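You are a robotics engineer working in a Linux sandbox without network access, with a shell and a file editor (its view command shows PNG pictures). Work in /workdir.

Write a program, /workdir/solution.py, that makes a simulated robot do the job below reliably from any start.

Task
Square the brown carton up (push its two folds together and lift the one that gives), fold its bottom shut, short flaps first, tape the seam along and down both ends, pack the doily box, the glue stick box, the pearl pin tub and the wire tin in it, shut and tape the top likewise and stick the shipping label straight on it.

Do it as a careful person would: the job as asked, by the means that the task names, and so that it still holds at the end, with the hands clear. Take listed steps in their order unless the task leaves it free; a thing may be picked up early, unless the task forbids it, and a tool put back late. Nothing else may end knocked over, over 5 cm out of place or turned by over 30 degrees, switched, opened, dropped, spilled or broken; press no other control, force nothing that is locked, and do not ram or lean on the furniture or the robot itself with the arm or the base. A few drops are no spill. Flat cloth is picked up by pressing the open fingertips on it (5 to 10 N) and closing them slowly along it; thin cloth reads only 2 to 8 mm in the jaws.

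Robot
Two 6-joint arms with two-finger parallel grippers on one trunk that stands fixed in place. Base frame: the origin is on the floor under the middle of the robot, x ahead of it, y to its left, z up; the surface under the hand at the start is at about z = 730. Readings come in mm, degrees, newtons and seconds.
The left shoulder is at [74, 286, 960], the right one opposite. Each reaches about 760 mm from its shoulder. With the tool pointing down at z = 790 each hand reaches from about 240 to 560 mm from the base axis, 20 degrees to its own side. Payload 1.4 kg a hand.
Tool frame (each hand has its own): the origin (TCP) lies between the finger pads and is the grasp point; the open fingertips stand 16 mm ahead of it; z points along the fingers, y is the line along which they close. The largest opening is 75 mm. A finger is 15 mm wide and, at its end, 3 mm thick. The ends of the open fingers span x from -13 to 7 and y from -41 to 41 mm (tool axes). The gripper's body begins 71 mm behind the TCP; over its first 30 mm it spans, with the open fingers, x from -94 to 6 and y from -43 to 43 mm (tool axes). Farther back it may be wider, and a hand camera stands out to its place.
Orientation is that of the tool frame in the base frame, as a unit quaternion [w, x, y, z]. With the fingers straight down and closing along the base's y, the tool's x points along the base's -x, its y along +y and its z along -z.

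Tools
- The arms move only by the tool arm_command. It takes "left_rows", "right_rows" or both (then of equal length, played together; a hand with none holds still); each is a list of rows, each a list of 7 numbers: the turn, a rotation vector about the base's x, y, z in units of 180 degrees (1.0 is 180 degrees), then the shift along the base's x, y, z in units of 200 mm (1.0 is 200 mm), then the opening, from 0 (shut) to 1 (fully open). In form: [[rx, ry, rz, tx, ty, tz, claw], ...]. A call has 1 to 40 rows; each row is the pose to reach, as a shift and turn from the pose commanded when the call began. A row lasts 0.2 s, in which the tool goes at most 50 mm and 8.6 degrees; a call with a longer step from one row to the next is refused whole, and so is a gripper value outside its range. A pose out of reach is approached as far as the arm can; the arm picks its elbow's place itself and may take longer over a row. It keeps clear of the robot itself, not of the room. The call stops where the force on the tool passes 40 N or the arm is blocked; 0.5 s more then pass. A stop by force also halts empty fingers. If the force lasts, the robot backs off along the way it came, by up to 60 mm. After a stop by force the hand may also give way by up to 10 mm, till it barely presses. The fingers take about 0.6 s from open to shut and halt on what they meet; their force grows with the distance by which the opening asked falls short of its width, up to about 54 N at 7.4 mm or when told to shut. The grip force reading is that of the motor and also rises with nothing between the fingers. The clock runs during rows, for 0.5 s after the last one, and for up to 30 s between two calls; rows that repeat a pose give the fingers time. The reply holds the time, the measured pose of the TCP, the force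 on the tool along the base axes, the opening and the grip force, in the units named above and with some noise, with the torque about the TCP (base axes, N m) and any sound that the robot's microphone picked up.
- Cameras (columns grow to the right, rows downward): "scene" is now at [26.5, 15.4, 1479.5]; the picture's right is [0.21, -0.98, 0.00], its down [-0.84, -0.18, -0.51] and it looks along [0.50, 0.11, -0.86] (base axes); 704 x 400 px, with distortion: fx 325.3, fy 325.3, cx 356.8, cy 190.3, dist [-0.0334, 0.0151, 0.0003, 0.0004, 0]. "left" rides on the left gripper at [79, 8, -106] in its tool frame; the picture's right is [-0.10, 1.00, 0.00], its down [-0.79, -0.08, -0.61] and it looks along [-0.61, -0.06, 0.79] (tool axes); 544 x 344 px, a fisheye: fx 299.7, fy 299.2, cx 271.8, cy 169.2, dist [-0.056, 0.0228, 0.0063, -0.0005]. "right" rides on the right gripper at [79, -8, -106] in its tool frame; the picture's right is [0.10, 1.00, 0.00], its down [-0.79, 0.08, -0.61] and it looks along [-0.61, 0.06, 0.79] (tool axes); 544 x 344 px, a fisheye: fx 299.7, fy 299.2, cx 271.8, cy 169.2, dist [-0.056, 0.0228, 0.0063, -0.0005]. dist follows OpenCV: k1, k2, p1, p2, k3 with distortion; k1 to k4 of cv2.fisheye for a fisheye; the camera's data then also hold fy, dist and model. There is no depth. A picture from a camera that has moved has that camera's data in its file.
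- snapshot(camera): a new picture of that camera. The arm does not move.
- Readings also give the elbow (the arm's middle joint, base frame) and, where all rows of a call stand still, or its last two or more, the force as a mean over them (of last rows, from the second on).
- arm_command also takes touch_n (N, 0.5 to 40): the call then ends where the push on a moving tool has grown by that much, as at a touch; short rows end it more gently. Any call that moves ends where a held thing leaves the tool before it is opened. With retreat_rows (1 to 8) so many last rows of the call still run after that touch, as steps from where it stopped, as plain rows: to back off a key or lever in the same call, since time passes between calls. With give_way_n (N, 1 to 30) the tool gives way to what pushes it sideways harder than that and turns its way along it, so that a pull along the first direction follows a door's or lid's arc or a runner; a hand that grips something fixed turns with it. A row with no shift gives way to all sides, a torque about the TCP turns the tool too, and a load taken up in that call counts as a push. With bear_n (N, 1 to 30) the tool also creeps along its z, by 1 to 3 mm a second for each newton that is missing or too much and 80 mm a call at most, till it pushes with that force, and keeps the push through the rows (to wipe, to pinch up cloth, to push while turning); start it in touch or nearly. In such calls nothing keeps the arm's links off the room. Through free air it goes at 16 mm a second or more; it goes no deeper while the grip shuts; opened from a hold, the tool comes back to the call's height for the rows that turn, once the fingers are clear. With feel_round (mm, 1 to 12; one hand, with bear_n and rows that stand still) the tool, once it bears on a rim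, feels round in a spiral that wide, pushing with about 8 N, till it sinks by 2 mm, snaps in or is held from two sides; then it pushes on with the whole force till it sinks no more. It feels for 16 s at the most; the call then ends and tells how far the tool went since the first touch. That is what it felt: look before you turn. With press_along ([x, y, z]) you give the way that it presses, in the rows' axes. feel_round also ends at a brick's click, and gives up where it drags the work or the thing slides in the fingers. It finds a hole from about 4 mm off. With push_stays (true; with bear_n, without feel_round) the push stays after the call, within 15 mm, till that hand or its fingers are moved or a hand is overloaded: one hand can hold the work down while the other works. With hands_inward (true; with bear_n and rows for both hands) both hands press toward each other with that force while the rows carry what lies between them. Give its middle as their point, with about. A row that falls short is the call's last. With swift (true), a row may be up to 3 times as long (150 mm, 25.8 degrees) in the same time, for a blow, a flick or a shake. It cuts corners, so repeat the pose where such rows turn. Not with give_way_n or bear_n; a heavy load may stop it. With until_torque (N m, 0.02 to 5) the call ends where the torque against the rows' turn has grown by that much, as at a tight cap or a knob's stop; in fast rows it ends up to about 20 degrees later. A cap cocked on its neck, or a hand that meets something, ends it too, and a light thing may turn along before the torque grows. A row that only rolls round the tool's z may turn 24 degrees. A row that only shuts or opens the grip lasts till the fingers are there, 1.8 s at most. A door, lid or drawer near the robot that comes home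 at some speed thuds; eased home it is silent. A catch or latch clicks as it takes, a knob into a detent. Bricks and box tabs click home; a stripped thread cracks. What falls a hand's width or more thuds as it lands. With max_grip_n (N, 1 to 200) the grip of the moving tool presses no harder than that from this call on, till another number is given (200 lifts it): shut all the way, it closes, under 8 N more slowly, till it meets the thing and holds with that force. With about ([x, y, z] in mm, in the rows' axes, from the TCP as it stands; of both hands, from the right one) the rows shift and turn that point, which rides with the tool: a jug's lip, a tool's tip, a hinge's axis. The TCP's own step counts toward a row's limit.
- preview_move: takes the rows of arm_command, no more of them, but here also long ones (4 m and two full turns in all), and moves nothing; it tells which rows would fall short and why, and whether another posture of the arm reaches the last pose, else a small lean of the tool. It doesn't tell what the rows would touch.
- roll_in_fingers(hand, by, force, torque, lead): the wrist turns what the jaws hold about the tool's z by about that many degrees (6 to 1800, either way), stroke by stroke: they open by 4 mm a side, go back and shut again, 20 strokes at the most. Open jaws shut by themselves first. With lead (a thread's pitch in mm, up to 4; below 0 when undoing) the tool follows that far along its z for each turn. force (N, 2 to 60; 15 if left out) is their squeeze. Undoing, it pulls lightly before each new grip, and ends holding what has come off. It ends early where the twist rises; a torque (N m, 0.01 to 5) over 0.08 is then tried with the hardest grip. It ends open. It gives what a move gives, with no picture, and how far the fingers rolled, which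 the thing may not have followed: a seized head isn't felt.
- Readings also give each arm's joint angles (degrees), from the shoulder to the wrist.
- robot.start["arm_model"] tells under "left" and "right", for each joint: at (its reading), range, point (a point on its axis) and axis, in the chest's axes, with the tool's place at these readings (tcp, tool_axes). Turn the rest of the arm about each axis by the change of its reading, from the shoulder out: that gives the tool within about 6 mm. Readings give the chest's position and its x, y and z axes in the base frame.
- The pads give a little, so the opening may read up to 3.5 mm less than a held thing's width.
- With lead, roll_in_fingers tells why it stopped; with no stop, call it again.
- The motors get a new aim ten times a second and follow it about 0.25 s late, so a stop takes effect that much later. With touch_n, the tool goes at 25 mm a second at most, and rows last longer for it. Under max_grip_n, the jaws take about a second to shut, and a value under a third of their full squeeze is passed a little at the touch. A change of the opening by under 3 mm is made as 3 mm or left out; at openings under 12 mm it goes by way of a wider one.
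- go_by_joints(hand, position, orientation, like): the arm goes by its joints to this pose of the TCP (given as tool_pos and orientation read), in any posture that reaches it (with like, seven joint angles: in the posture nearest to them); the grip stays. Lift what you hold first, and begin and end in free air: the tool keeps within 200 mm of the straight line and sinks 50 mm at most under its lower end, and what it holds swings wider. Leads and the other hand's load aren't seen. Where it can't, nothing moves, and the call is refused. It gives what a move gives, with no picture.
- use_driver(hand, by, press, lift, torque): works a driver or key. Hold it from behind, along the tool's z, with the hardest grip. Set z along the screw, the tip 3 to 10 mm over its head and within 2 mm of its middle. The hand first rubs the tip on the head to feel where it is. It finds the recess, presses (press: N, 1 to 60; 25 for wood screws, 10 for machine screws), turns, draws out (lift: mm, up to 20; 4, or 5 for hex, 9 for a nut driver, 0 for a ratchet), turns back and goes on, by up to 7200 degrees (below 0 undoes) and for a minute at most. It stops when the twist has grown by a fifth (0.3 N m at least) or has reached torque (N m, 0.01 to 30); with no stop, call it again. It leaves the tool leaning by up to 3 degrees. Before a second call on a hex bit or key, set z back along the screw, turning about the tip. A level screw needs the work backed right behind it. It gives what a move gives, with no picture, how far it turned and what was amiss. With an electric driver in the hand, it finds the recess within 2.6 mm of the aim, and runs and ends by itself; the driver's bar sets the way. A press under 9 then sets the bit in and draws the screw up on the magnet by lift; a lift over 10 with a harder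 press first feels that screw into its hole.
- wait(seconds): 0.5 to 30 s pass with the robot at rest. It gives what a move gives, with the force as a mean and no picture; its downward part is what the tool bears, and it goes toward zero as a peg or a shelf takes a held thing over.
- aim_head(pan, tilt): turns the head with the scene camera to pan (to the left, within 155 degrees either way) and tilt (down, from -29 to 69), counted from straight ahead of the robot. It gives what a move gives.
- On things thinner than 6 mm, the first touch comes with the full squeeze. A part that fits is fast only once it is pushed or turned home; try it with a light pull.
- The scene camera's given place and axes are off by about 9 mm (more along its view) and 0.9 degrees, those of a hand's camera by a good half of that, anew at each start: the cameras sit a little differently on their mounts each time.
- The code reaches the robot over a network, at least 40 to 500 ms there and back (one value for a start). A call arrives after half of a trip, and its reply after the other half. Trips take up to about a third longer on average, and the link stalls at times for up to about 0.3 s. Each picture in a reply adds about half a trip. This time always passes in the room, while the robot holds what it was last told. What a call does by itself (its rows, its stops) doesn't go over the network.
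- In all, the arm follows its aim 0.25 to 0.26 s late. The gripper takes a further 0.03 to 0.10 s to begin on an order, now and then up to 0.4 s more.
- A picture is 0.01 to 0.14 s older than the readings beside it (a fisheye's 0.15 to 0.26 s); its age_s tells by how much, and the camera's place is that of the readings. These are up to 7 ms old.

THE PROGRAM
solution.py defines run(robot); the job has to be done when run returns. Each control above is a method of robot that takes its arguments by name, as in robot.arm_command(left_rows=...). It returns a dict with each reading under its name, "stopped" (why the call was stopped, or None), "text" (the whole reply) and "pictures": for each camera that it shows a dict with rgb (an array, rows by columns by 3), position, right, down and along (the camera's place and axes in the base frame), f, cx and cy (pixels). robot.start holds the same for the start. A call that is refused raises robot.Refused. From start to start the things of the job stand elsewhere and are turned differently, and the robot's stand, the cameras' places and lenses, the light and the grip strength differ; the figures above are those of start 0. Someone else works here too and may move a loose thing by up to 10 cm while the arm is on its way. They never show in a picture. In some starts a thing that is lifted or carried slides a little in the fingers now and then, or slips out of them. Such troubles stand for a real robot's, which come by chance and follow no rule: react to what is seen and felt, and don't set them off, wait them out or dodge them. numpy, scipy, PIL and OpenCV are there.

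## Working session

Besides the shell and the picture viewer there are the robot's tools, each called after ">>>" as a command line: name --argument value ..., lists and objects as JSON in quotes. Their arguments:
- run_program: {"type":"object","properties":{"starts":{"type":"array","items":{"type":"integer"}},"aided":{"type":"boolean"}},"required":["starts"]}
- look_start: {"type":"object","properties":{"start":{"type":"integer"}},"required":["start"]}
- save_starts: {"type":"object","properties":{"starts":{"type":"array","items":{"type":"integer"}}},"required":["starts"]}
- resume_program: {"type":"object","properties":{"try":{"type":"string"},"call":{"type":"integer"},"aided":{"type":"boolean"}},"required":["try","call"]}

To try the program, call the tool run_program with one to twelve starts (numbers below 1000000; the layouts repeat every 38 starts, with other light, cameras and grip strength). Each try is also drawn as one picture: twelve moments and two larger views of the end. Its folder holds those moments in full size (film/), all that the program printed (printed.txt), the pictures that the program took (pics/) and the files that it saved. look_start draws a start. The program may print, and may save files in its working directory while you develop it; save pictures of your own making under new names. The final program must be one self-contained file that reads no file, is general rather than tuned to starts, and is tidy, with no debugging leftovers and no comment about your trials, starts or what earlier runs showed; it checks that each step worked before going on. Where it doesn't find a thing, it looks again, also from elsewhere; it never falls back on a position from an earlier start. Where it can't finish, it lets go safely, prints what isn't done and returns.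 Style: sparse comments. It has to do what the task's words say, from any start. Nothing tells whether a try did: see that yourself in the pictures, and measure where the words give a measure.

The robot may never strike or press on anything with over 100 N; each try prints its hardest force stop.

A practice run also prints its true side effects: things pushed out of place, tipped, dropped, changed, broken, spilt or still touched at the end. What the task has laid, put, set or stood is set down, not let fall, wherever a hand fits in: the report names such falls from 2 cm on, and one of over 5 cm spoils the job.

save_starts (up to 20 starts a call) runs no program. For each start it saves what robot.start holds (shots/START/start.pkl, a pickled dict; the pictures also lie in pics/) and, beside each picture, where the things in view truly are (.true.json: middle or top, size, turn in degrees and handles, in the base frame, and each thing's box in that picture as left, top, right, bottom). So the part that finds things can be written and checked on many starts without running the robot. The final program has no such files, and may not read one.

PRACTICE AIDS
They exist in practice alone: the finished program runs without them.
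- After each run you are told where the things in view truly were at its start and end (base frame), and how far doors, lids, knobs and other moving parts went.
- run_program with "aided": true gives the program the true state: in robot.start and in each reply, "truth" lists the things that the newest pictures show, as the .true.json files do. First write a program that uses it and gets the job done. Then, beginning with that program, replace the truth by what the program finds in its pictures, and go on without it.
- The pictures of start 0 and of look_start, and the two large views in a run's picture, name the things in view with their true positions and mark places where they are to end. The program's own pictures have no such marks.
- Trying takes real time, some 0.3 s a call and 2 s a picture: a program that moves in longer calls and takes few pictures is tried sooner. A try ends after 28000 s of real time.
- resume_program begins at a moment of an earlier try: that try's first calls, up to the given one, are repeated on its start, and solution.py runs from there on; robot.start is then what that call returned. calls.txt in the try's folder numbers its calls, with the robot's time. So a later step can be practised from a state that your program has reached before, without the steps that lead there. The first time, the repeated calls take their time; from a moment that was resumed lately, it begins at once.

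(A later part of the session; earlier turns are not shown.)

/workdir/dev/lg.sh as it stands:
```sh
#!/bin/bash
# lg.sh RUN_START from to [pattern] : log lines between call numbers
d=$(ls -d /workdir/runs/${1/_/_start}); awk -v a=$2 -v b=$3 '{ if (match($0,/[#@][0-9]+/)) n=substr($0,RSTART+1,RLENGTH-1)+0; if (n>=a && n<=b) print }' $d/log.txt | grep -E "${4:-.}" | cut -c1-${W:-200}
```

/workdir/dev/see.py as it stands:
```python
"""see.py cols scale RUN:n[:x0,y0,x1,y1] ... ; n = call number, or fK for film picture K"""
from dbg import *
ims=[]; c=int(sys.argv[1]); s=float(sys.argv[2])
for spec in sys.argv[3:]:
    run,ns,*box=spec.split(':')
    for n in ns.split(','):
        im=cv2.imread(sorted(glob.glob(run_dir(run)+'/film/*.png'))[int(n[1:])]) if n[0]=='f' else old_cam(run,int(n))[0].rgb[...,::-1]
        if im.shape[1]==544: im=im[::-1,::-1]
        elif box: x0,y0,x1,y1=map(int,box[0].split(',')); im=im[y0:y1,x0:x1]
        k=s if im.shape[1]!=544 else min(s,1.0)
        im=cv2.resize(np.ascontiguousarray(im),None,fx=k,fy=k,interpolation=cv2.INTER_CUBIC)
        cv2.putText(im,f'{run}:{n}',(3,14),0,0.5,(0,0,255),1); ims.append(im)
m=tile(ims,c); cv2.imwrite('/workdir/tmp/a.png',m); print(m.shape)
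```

View /workdir/tmp/a.png

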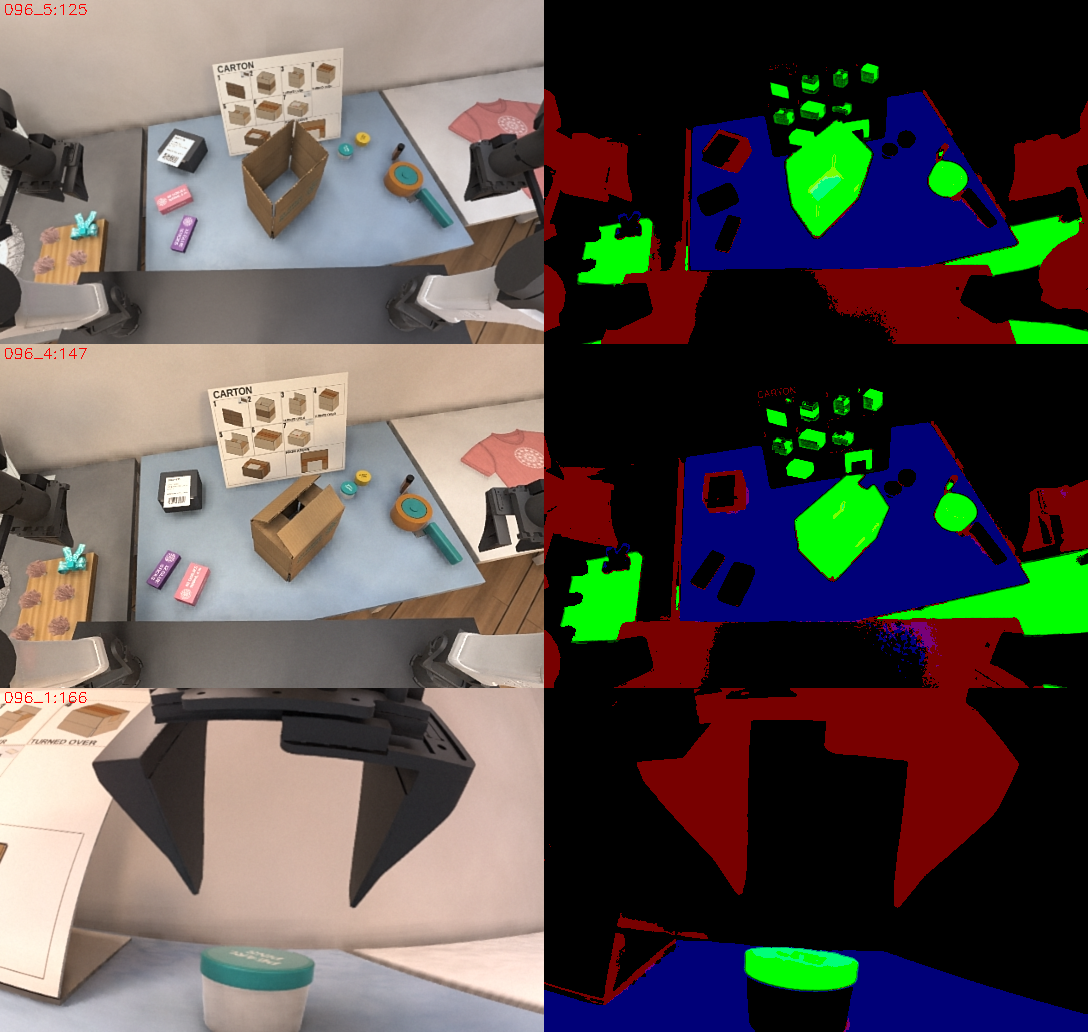

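>>> run_program --starts '[0,1,4,5]' --aided true

```text
start 0: the program ran to its end; ended at 1257 s after 638 calls; force stops 0; side effects: none; picture: runs/097_start0/film.png
truly, at the start (base frame, mm): brown carton middle [324.0, -78.0, 732.0], turned -70.0 degrees; doily box middle [226.0, 128.0, 746.0], turned -132.0 degrees; brown carton inside top [286.0, -91.0, 803.0], turned -70.0 degrees; glue stick box middle [236.0, 282.0, 741.0], turned 23.0 degrees; pearl pin tub middle [581.0, -277.0, 747.0], turned -10.0 degrees; wire tin middle [639.0, -344.0, 743.0], turned -171.0 degrees; shipping label middle [521.0, 232.0, 805.0], turned -92.0 degrees; brown carton left wall middle [313.0, -49.0, 738.0], turned to 2.0 degrees (shut 90.0, open 0.0); brown carton left bottom flap middle [241.0, -75.0, 738.0], turned to 0.0 degrees (shut 90.0, open 0.0); brown carton left top flap middle [386.0, -23.0, 738.0], turned to 0.0 degrees (shut 90.0, open 0.0); brown carton front bottom flap middle [247.0, -105.0, 732.0], turned to 0.0 degrees (shut 90.0, open 0.0); brown carton front top flap middle [400.0, -50.0, 732.0], turned to 0.0 degrees (shut 90.0, open 0.0); teal tape gun middle [451.0, -472.0, 759.0], turned 24.0 degrees; brown carton back bottom flap middle [294.0, -237.0, 741.0], turned to 0.0 degrees (shut 90.0, open 0.0); brown carton back wall middle [371.0, -209.0, 741.0], turned to 178.0 degrees (shut 90.0, open 0.0); brown carton back top flap middle [447.0, -182.0, 741.0], turned to 0.0 degrees (shut 90.0, open 0.0)
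truly, at the end (base frame, mm): brown carton middle [492.0, -21.0, 777.0], turned -49.0 degrees; shipping label middle [521.0, 232.0, 805.0], turned -92.0 degrees; doily ruffle middle [214.0, 504.0, 769.0], turned 31.0 degrees; ribbon bow middle [320.0, 524.0, 762.0], turned 101.0 degrees; doily ruffle middle [132.0, 488.0, 769.0], turned -16.0 degrees; doily ruffle middle [280.0, 604.0, 769.0], turned -63.0 degrees; doily ruffle middle [198.0, 588.0, 769.0], turned -110.0 degrees; pick board middle [206.0, 546.0, 743.0], turned -79.0 degrees; teal tape gun middle [444.0, -490.0, 759.0], turned 57.0 degrees; label feeder middle [547.0, 231.0, 767.0], turned -92.0 degrees; brown carton back wall middle [388.0, -121.0, 777.0], turned to 92.7 degrees (shut 90.0, open 0.0); brown carton back top flap middle [415.0, -97.0, 823.0], turned to 90.3 degrees (shut 90.0, open 0.0); brown carton right top flap middle [482.0, -122.0, 819.0], turned to 90.0 degrees (shut 90.0, open 0.0); brown carton right wall middle [507.0, -148.0, 777.0], turned to 87.3 degrees (shut 90.0, open 0.0)
truly, parts that move: brown carton left wall turns from 90 (shut) to 0 (open) degrees: 2 at the start, 2 to 135 on the way, 87.3 at the end; brown carton left bottom flap turns from 90 (shut) to 0 (open) degrees: 0 at the start, -5.4 to 97.2 on the way, 89.7 at the end; brown carton left top flap turns from 90 (shut) to 0 (open) degrees: 0 at the start, -5.6 to 95 on the way, 90 at the end; brown carton front bottom flap turns from 90 (shut) to 0 (open) degrees: 0 at the start, 0 to 90.3 on the way, 90 at the end; brown carton front top flap turns from 90 (shut) to 0 (open) degrees: 0 at the start, -1.3 to 90.3 on the way, 90.3 at the end; brown carton back bottom flap turns from 90 (shut) to 0 (open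) degrees: 0 at the start, -1.3 to 90.3 on the way, 90 at the end; brown carton back wall turns from 90 (shut) to 0 (open) degrees: 178 at the start, 45 to 178 on the way, 92.7 at the end; brown carton back top flap turns from 90 (shut) to 0 (open) degrees: 0 at the start, -1.5 to 90.4 on the way, 90.3 at the end
  #51 calibrate:132<get_ready:99  R [ 255.1 -287.   944.1] F[ 1.4 -1.7  1.7] o75.0   {'right hand out of reach, approached as far as the arm can': "row 7 (row 7: the arm would meet the robot's body; short by 6.0 mm and 1.0 degrees)"}
!! #51 Upset out of reach calibrate:132<get_ready:99
!! #153 Upset the wire tin has moved confirm:118<take:42
@237 taped [1.0, 1.0, 1.0] 0.3s
@434 taped [1.0, 0.0, 1.0] 0.3s
!! #434 Upset the tape doesn't run along the whole seam and down both ends tape_seam:169<attempt:14
@500 taped [1.0, 0.0, 1.0] 0.2s
!! #500 Upset the tape doesn't run along the whole seam and down both ends tape_seam:169<attempt:14
@563 taped [1.0, 0.0, 1.0] 0.3s
!! #563 Upset the tape doesn't run along the whole seam and down both ends tape_seam:169<attempt:14
@635 taped [1.0, 0.0, 1.0] 0.3s
!! #635 Upset the tape doesn't run along the whole seam and down both ends tape_seam:169<attempt:14
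!! #638 Stuck the tape doesn't run along the whole seam and down both ends attempt:18
STUCK in 12 taping the top c[492, -21, 777] y-49 t90 bbf=90 btf=90 fbf=90 ftf=90 lbf=90 ltf=90 lw=87 rbf=90 rtf=90 | doily -42,-15,23 y3 t0 | glue -35,42,18 y5 t0 | pearl -17,-12,56 y82 t0 | wire -79,-16,52 y56 t0

start 1: the program ran to its end; ended at 553 s after 295 calls; force stops 0; side effects: none; picture: runs/097_start1/film.png
truly, at the start (base frame, mm): brown carton middle [374.0, -62.0, 732.0], turned -79.0 degrees; doily box middle [421.0, 171.0, 746.0], turned 13.0 degrees; brown carton inside top [335.0, -69.0, 803.0], turned -79.0 degrees; glue stick box middle [384.0, 356.0, 741.0], turned 84.0 degrees; pearl pin tub middle [769.0, -385.0, 747.0], turned 51.0 degrees; wire tin middle [683.0, -338.0, 743.0], turned -94.0 degrees; shipping label middle [549.0, 273.0, 805.0], turned -90.0 degrees; doily ruffle middle [285.0, 504.0, 769.0], turned 31.0 degrees; ribbon bow middle [390.0, 524.0, 762.0], turned 101.0 degrees; doily ruffle middle [351.0, 604.0, 769.0], turned -63.0 degrees; doily ruffle middle [268.0, 588.0, 769.0], turned -110.0 degrees; doily ruffle middle [202.0, 488.0, 769.0], turned -16.0 degrees; pick board middle [277.0, 546.0, 743.0], turned -79.0 degrees; doily ruffle middle [186.0, 572.0, 769.0], turned -157.0 degrees; label feeder middle [575.0, 273.0, 767.0], turned -90.0 degrees; teal tape gun middle [507.0, -485.0, 759.0], turned 21.0 degrees
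truly, at the end (base frame, mm): brown carton middle [401.0, 49.0, 777.0], turned -45.0 degrees; doily box middle [378.0, 240.0, 746.0], turned -11.0 degrees; brown carton inside top [350.0, -2.0, 738.0], turned -45.0 degrees; glue stick box middle [384.0, 356.0, 741.0], turned 84.0 degrees; pearl pin tub middle [461.0, -334.0, 747.0], turned 52.0 degrees; wire tin middle [555.0, -318.0, 743.0], turned -93.0 degrees; shipping label middle [549.0, 273.0, 805.0], turned -90.0 degrees; doily ruffle middle [285.0, 504.0, 769.0], turned 31.0 degrees; doily ruffle middle [202.0, 488.0, 769.0], turned -16.0 degrees; ribbon bow middle [390.0, 524.0, 762.0], turned 101.0 degrees; doily ruffle middle [268.0, 588.0, 769.0], turned -110.0 degrees; doily ruffle middle [186.0, 572.0, 769.0], turned -157.0 degrees; pick board middle [277.0, 546.0, 743.0], turned -79.0 degrees; doily ruffle middle [351.0, 604.0, 769.0], turned -63.0 degrees; teal tape gun middle [484.0, -481.0, 759.0], turned 57.0 degrees; brown carton left top flap middle [280.0, 68.0, 855.0], turned to 0.0 degrees (shut 90.0, open 0.0)
truly, parts that move: brown carton back bottom flap turns from 90 (shut) to 0 (open) degrees: 0 at the start, -1.3 to 90.4 on the way, 90.1 at the end; brown carton left wall turns from 90 (shut) to 0 (open) degrees: 2 at the start, 2 to 135 on the way, 87.2 at the end; brown carton left top flap turns from 90 (shut) to 0 (open) degrees: 0 at the start, 0 to 0 on the way, 0 at the end; brown carton left bottom flap turns from 90 (shut) to 0 (open) degrees: 0 at the start, -5.7 to 99.6 on the way, 89.9 at the end; brown carton front top flap turns from 90 (shut) to 0 (open) degrees: 0 at the start, -6 to 1.3 on the way, -0 at the end; brown carton front bottom flap turns from 90 (shut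) to 0 (open) degrees: 0 at the start, -0.5 to 90.4 on the way, 90.2 at the end; brown carton back wall turns from 90 (shut) to 0 (open) degrees: 178 at the start, 45 to 178 on the way, 92.8 at the end; brown carton back top flap turns from 90 (shut) to 0 (open) degrees: 0 at the start, -1.8 to 7.5 on the way, 1.2 at the end
@242 taped [1.0, 1.0, 1.0] 0.3s
!! #268 Upset the glue stick box has moved confirm:118<take:42
!! #276 Upset the glue stick box has moved confirm:118<take:42
!! #284 Upset the glue stick box has moved confirm:118<take:42
!! #292 Upset the glue stick box has moved confirm:118<take:42
!! #295 Stuck the glue stick box has moved attempt:18
STUCK in 7 packing the glue stick box c[401, 49, 777] y-45 t90 bbf=90 fbf=90 lbf=90 lw=87 rbf=90

start 4: the program ran to its end; ended at 1104 s after 492 calls; force stops 0; side effects: none; picture: runs/097_start4/film.png
truly, at the start (base frame, mm): brown carton middle [386.0, -143.0, 732.0], turned -83.0 degrees; doily box middle [390.0, 85.0, 746.0], turned -10.0 degrees; brown carton inside top [346.0, -148.0, 803.0], turned -83.0 degrees; glue stick box middle [331.0, 309.0, 741.0], turned 155.0 degrees; pearl pin tub middle [602.0, -252.0, 747.0], turned 42.0 degrees; wire tin middle [658.0, -312.0, 743.0], turned -84.0 degrees; shipping label middle [562.0, 288.0, 805.0], turned -84.0 degrees; brown carton right bottom flap middle [330.0, -322.0, 734.0], turned to -0.0 degrees (shut 90.0, open 0.0); brown carton back bottom flap middle [323.0, -292.0, 741.0], turned to 0.0 degrees (shut 90.0, open 0.0); brown carton left wall middle [382.0, -113.0, 738.0], turned to 2.0 degrees (shut 90.0, open 0.0); brown carton left bottom flap middle [305.0, -123.0, 738.0], turned to 0.0 degrees (shut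 90.0, open 0.0); teal tape gun middle [474.0, -450.0, 759.0], turned 20.0 degrees; brown carton left top flap middle [459.0, -104.0, 738.0], turned to 0.0 degrees (shut 90.0, open 0.0); brown carton back wall middle [403.0, -282.0, 741.0], turned to 178.0 degrees (shut 90.0, open 0.0); brown carton front bottom flap middle [305.0, -154.0, 732.0], turned to 0.0 degrees (shut 90.0, open 0.0); brown carton front top flap middle [466.0, -133.0, 732.0], turned to 0.0 degrees (shut 90.0, open 0.0)
truly, at the end (base frame, mm): brown carton middle [471.0, -16.0, 777.0], turned -55.0 degrees; glue stick box middle [439.0, -27.0, 748.0], turned 128.0 degrees; shipping label middle [391.0, -71.0, 826.0], turned -144.0 degrees; doily ruffle middle [249.0, 539.0, 769.0], turned 31.0 degrees; doily ruffle middle [167.0, 523.0, 769.0], turned -16.0 degrees; ribbon bow middle [355.0, 559.0, 762.0], turned 101.0 degrees; doily ruffle middle [233.0, 623.0, 769.0], turned -110.0 degrees; pick board middle [241.0, 581.0, 743.0], turned -79.0 degrees; doily ruffle middle [316.0, 639.0, 769.0], turned -63.0 degrees; doily ruffle middle [151.0, 607.0, 769.0], turned -157.0 degrees; teal tape gun middle [467.0, -447.0, 759.0], turned 20.0 degrees; label feeder middle [588.0, 291.0, 767.0], turned -84.0 degrees; brown carton back wall middle [357.0, -104.0, 777.0], turned to 92.7 degrees (shut 90.0, open 0.0); brown carton right top flap middle [451.0, -115.0, 819.0], turned to 89.9 degrees (shut 90.0, open 0.0); brown carton back top flap middle [387.0, -83.0, 823.0], turned to 90.1 degrees (shut 90.0, open 0.0); brown carton right wall middle [473.0, -143.0, 777.0], turned to 87.3 degrees (shut 90.0, open 0.0)
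truly, parts that move: brown carton right bottom flap turns from 90 (shut) to 0 (open) degrees: -0 at the start, -0 to 160.1 on the way, 89.7 at the end; brown carton back bottom flap turns from 90 (shut) to 0 (open) degrees: 0 at the start, -1.3 to 90.4 on the way, 90 at the end; brown carton left wall turns from 90 (shut) to 0 (open) degrees: 2 at the start, 2 to 135 on the way, 87.3 at the end; brown carton left bottom flap turns from 90 (shut) to 0 (open) degrees: 0 at the start, -5.7 to 95.6 on the way, 89.7 at the end; brown carton left top flap turns from 90 (shut) to 0 (open) degrees: 0 at the start, -6.6 to 98.4 on the way, 89.9 at the end; brown carton back wall turns from 90 (shut) to 0 (open) degrees: 178 at the start, 45 to 178 on the way, 92.7 at the end; brown carton front bottom flap turns from 90 (shut) to 0 (open) degrees: 0 at the start, 0 to 90.5 on the way, 90 at the end; brown carton front top flap turns from 90 (shut) to 0 (open) degrees: 0 at the start, -5.4 to 90.4 on the way, 90.2 at the end
@240 taped [1.0, 1.0, 1.0] 0.3s
@444 taped [1.0, 1.0, 1.0] 0.3s
@492 label_seen [1.25, 1.0] 0.1s
== done call 492 t1102 c[471, -16, 777] y-55 t90 bbf=90 btf=90 fbf=90 ftf=90 lbf=90 ltf=90 lw=87 rbf=90 rtf=90 | doily -10,-4,23 y11 t0 | glue -13,39,18 y3 t0 | pearl 12,8,56 y-28 t0 | wire -45,-7,52 y78 t0 | shipping -4,-25,96 y-89 t0

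start 5: the program ran to its end; ended at 506 s after 276 calls; force stops 0; side effects: none; picture: runs/097_start5/film.png
truly, at the start (base frame, mm): brown carton middle [319.0, -80.0, 732.0], turned -51.0 degrees; doily box middle [430.0, 112.0, 746.0], turned -31.0 degrees; brown carton inside top [289.0, -105.0, 803.0], turned -51.0 degrees; glue stick box middle [284.0, 119.0, 741.0], turned -145.0 degrees; pearl pin tub middle [593.0, -295.0, 747.0], turned -167.0 degrees; wire tin middle [653.0, -371.0, 743.0], turned -29.0 degrees; shipping label middle [567.0, 284.0, 805.0], turned -113.0 degrees; brown carton left top flap middle [361.0, -8.0, 738.0], turned to 0.0 degrees (shut 90.0, open 0.0); brown carton front top flap middle [383.0, -29.0, 732.0], turned to 0.0 degrees (shut 90.0, open 0.0); brown carton left wall middle [301.0, -57.0, 738.0], turned to 2.0 degrees (shut 90.0, open 0.0); teal tape gun middle [436.0, -485.0, 759.0], turned 21.0 degrees; brown carton left bottom flap middle [240.0, -105.0, 738.0], turned to 0.0 degrees (shut 90.0, open 0.0); brown carton front bottom flap middle [256.0, -131.0, 732.0], turned to 0.0 degrees (shut 90.0, open 0.0); brown carton back top flap middle [471.0, -137.0, 741.0], turned to 0.0 degrees (shut 90.0, open 0.0); brown carton back wall middle [408.0, -189.0, 741.0], turned to 178.0 degrees (shut 90.0, open 0.0); label feeder middle [591.0, 274.0, 767.0], turned -113.0 degrees
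truly, at the end (base frame, mm): brown carton middle [355.0, -117.0, 846.0], turned -41.0 degrees; doily box middle [414.0, 283.0, 746.0], turned -62.0 degrees; brown carton inside top [402.0, -63.0, 886.0], turned -41.0 degrees; glue stick box middle [300.0, 235.0, 741.0], turned 166.0 degrees; pearl pin tub middle [552.0, -308.0, 747.0], turned -169.0 degrees; wire tin middle [470.0, -340.0, 743.0], turned -29.0 degrees; shipping label middle [567.0, 284.0, 805.0], turned -113.0 degrees; doily ruffle middle [214.0, 504.0, 769.0], turned 31.0 degrees; ribbon bow middle [320.0, 524.0, 762.0], turned 101.0 degrees; doily ruffle middle [280.0, 604.0, 769.0], turned -63.0 degrees; doily ruffle middle [198.0, 588.0, 769.0], turned -110.0 degrees; pick board middle [206.0, 546.0, 743.0], turned -79.0 degrees; brown carton front bottom flap middle [379.0, -91.0, 892.0], turned to 90.4 degrees (shut 90.0, open 0.0); brown carton right bottom flap middle [455.0, -108.0, 888.0], turned to 90.7 degrees (shut 90.0, open 0.0); brown carton right wall middle [481.0, -132.0, 846.0], turned to 87.4 degrees (shut 90.0, open 0.0); brown carton front top flap middle [356.0, -117.0, 765.0], turned to 1.0 degrees (shut 90.0, open 0.0)
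truly, parts that move: brown carton left top flap turns from 90 (shut) to 0 (open) degrees: 0 at the start, -0.1 to 0.5 on the way, 0.5 at the end; brown carton front top flap turns from 90 (shut) to 0 (open) degrees: 0 at the start, -1.4 to 2.2 on the way, 1 at the end; brown carton left wall turns from 90 (shut) to 0 (open) degrees: 2 at the start, 2 to 135 on the way, 87.4 at the end; brown carton left bottom flap turns from 90 (shut) to 0 (open) degrees: 0 at the start, -6 to 91.5 on the way, 90 at the end; brown carton front bottom flap turns from 90 (shut) to 0 (open) degrees: 0 at the start, 0 to 90.5 on the way, 90.4 at the end; brown carton back top flap turns from 90 (shut) to 0 (open) degrees: 0 at the start, -1.2 to 2 on the way, -0.5 at the end; brown carton back wall turns from 90 (shut) to 0 (open) degrees: 178 at the start, 45 to 178 on the way, 92.6 at the end; brown carton right bottom flap turns from 90 (shut) to 0 (open) degrees: -0 at the start, -0 to 158.6 on the way, 90.7 at the end
  #158 shut:249<shut_flaps:141  L [376.1  15.8 918.7] F[ 0.6 -0.5  1.3] o0.0 R [322.9 -62.2 897.5] F[ 1.2 -0.1  0.9] o71.8  stopped in row 4 (right hand): the held thing left the tool; the commanded pose is now the measured one 
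  #238 HEARD thud tape:143<tape_seam:164
  #238 tape:143<tape_seam:164  R [ 310.    50.9 1155.7] F[0.9 2.  2. ] o0.0  stopped in row 5 (right hand): the held thing left the tool; the commanded pose is now the measured one 
!! #238 Upset stopped in row 5 (right hand): the held thing left the tool; the commanded pose is now the measured one tape:143<tape_seam:164
!! #276 Stuck the tape gun can't be found find:108<tape_seam:162
STUCK in 5 taping the bottom c[355, -117, 846] y-41 t90 bbf=90 fbf=90 lbf=90 lw=87 rbf=91
```

```bash
cd /workdir/dev; python3 - <<'E'
import pickle
for r,a,b in (('097_start0',425,435),('097_start1',262,269),('097_start5',236,262)):
    V=pickle.load(open(f'/workdir/runs/{r}/views.pkl','rb')); print([(n,v['name']) for n,v in V.items() if a<=n<=b])
E
./lg.sh 097_5 233 246; python3 see.py 3 0.77 097_0:429,426 097_1:268 097_5:f9,f11
```

```text
[(425, 'scene'), (426, 'scene'), (429, 'left'), (433, 'right')]
[(263, 'scene'), (264, 'scene'), (265, 'scene'), (268, 'left')]
[(242, 'scene'), (244, 'scene'), (251, 'scene'), (252, 'scene'), (254, 'scene'), (256, 'scene'), (259, 'right'), (262, 'right')]
  #233 HEARD snap draw:117<tape:140
  #233 draw:117<tape:140  L [429.2  24.  907.5] F[ 1.1 -1.8 16.2] o0.0 R [ 265.7   90.3 1012.2] F[-3.4  4.7 -4.5] o21.8   
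  #234 draw:117<tape:140  L [429.2  24.  907.4] F[ 1.2 -1.5 17.8] o0.0 R [ 277.8   78.5 1024.6] F[-4.5  5.6 -3.4] o21.8   
  #235 draw:117<tape:140  L [429.2  24.  907.5] F[ 1.8  0.  17. ] o0.0 R [ 290.2   66.4 1033. ] F[-4.5  2.4 -4.2] o21.8   
  #236 draw:117<tape:141  L [430.4  23.6 908.1] F[ 2.4 -0.9 16.8] o0.0 R [ 272.2   85.4 1031.3] F[-0.5  3.3 -4.3] o21.8   
  #237 tape:142<tape_seam:164  L [ 287.   394.7 1005.4] F[-0.4 -0.5 -0.7] o0.0   
  #238 HEARD thud tape:143<tape_seam:164
  #238 tape:143<tape_seam:164  R [ 310.    50.9 1155.7] F[0.9 2.  2. ] o0.0  stopped in row 5 (right hand): the held thing left the tool; the commanded pose is now the measured one 
!! #238 Upset stopped in row 5 (right hand): the held thing left the tool; the commanded pose is now the measured one tape:143<tape_seam:164
  #239 withdraw:35<attempt:17 {'max_grip_n': 200} L [ 286.   387.9 1007.4] F[ 0.7  0.  -0.1] o11.8 R [ 310.4   50.6 1155.6] F[-0.7 -0.3  0.3] o11.8   
  #240 withdraw:36<attempt:17  L [ 286.   387.9 1007.4] F[ 0.7  0.4 -1.2] o11.8 R [ 310.4   50.6 1155.6] F[-0.2  0.4 -0.3] o11.8   
  #241 home:74<withdraw:38  L [ 287.3  394.6 1005.6] F[ 0.1 -0.8 -0.1] o11.8 R [ 266.8 -447.9  996.5] F[-0.5  1.4 -1.3] o11.8   
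@242 carton [ 471.4 -133.9] -30.0 skew 111.6 [86.2 98.  98.2 56.8] agree 0.49 err [-0.2  3.3] 10.0 24.2 | c[423, -190, 846] y-40 t90 bbf=90 fbf=90 lbf=90 lw=87 rbf=92 0.2s
@242 carton [ 476.2 -130.1] -40.7 skew 83.5 [90.  90.  62.5 74.5] agree 0.81 err [4.7 7.1] -0.7 -3.9 | c[423, -190, 846] y-40 t90 bbf=90 fbf=90 lbf=90 lw=87 rbf=92 0.2s
  #243 go:261<carry:267  L [ 370.6  -47.9 1037.3] F[ 2.6 -2.8  0.2] o0.0 R [ 576.7 -234.5 1038.7] F[-5.3  0.8 -2.7] o0.0   
@244 expect [0.4 0.4 0. ] c[423, -190, 846] y-40 t90 bbf=90 fbf=90 lbf=90 lw=87 rbf=92
  #245 go:261<carry:269  L [381.4 -51.6 866.1] F[-1.3  0.7  1.5] o0.0 R [ 569.4 -227.5  868.5] F[-1.5  0.3  0.6] o0.0   
  #246 go:261<carry:270  L [393.4 -65.7 870.4] F[-7.1  5.  -0.7] o0.0 R [ 555.  -213.9  867. ] F[ 4.8 -5.6  0.6] o0.0   
(616, 1626, 3)
```

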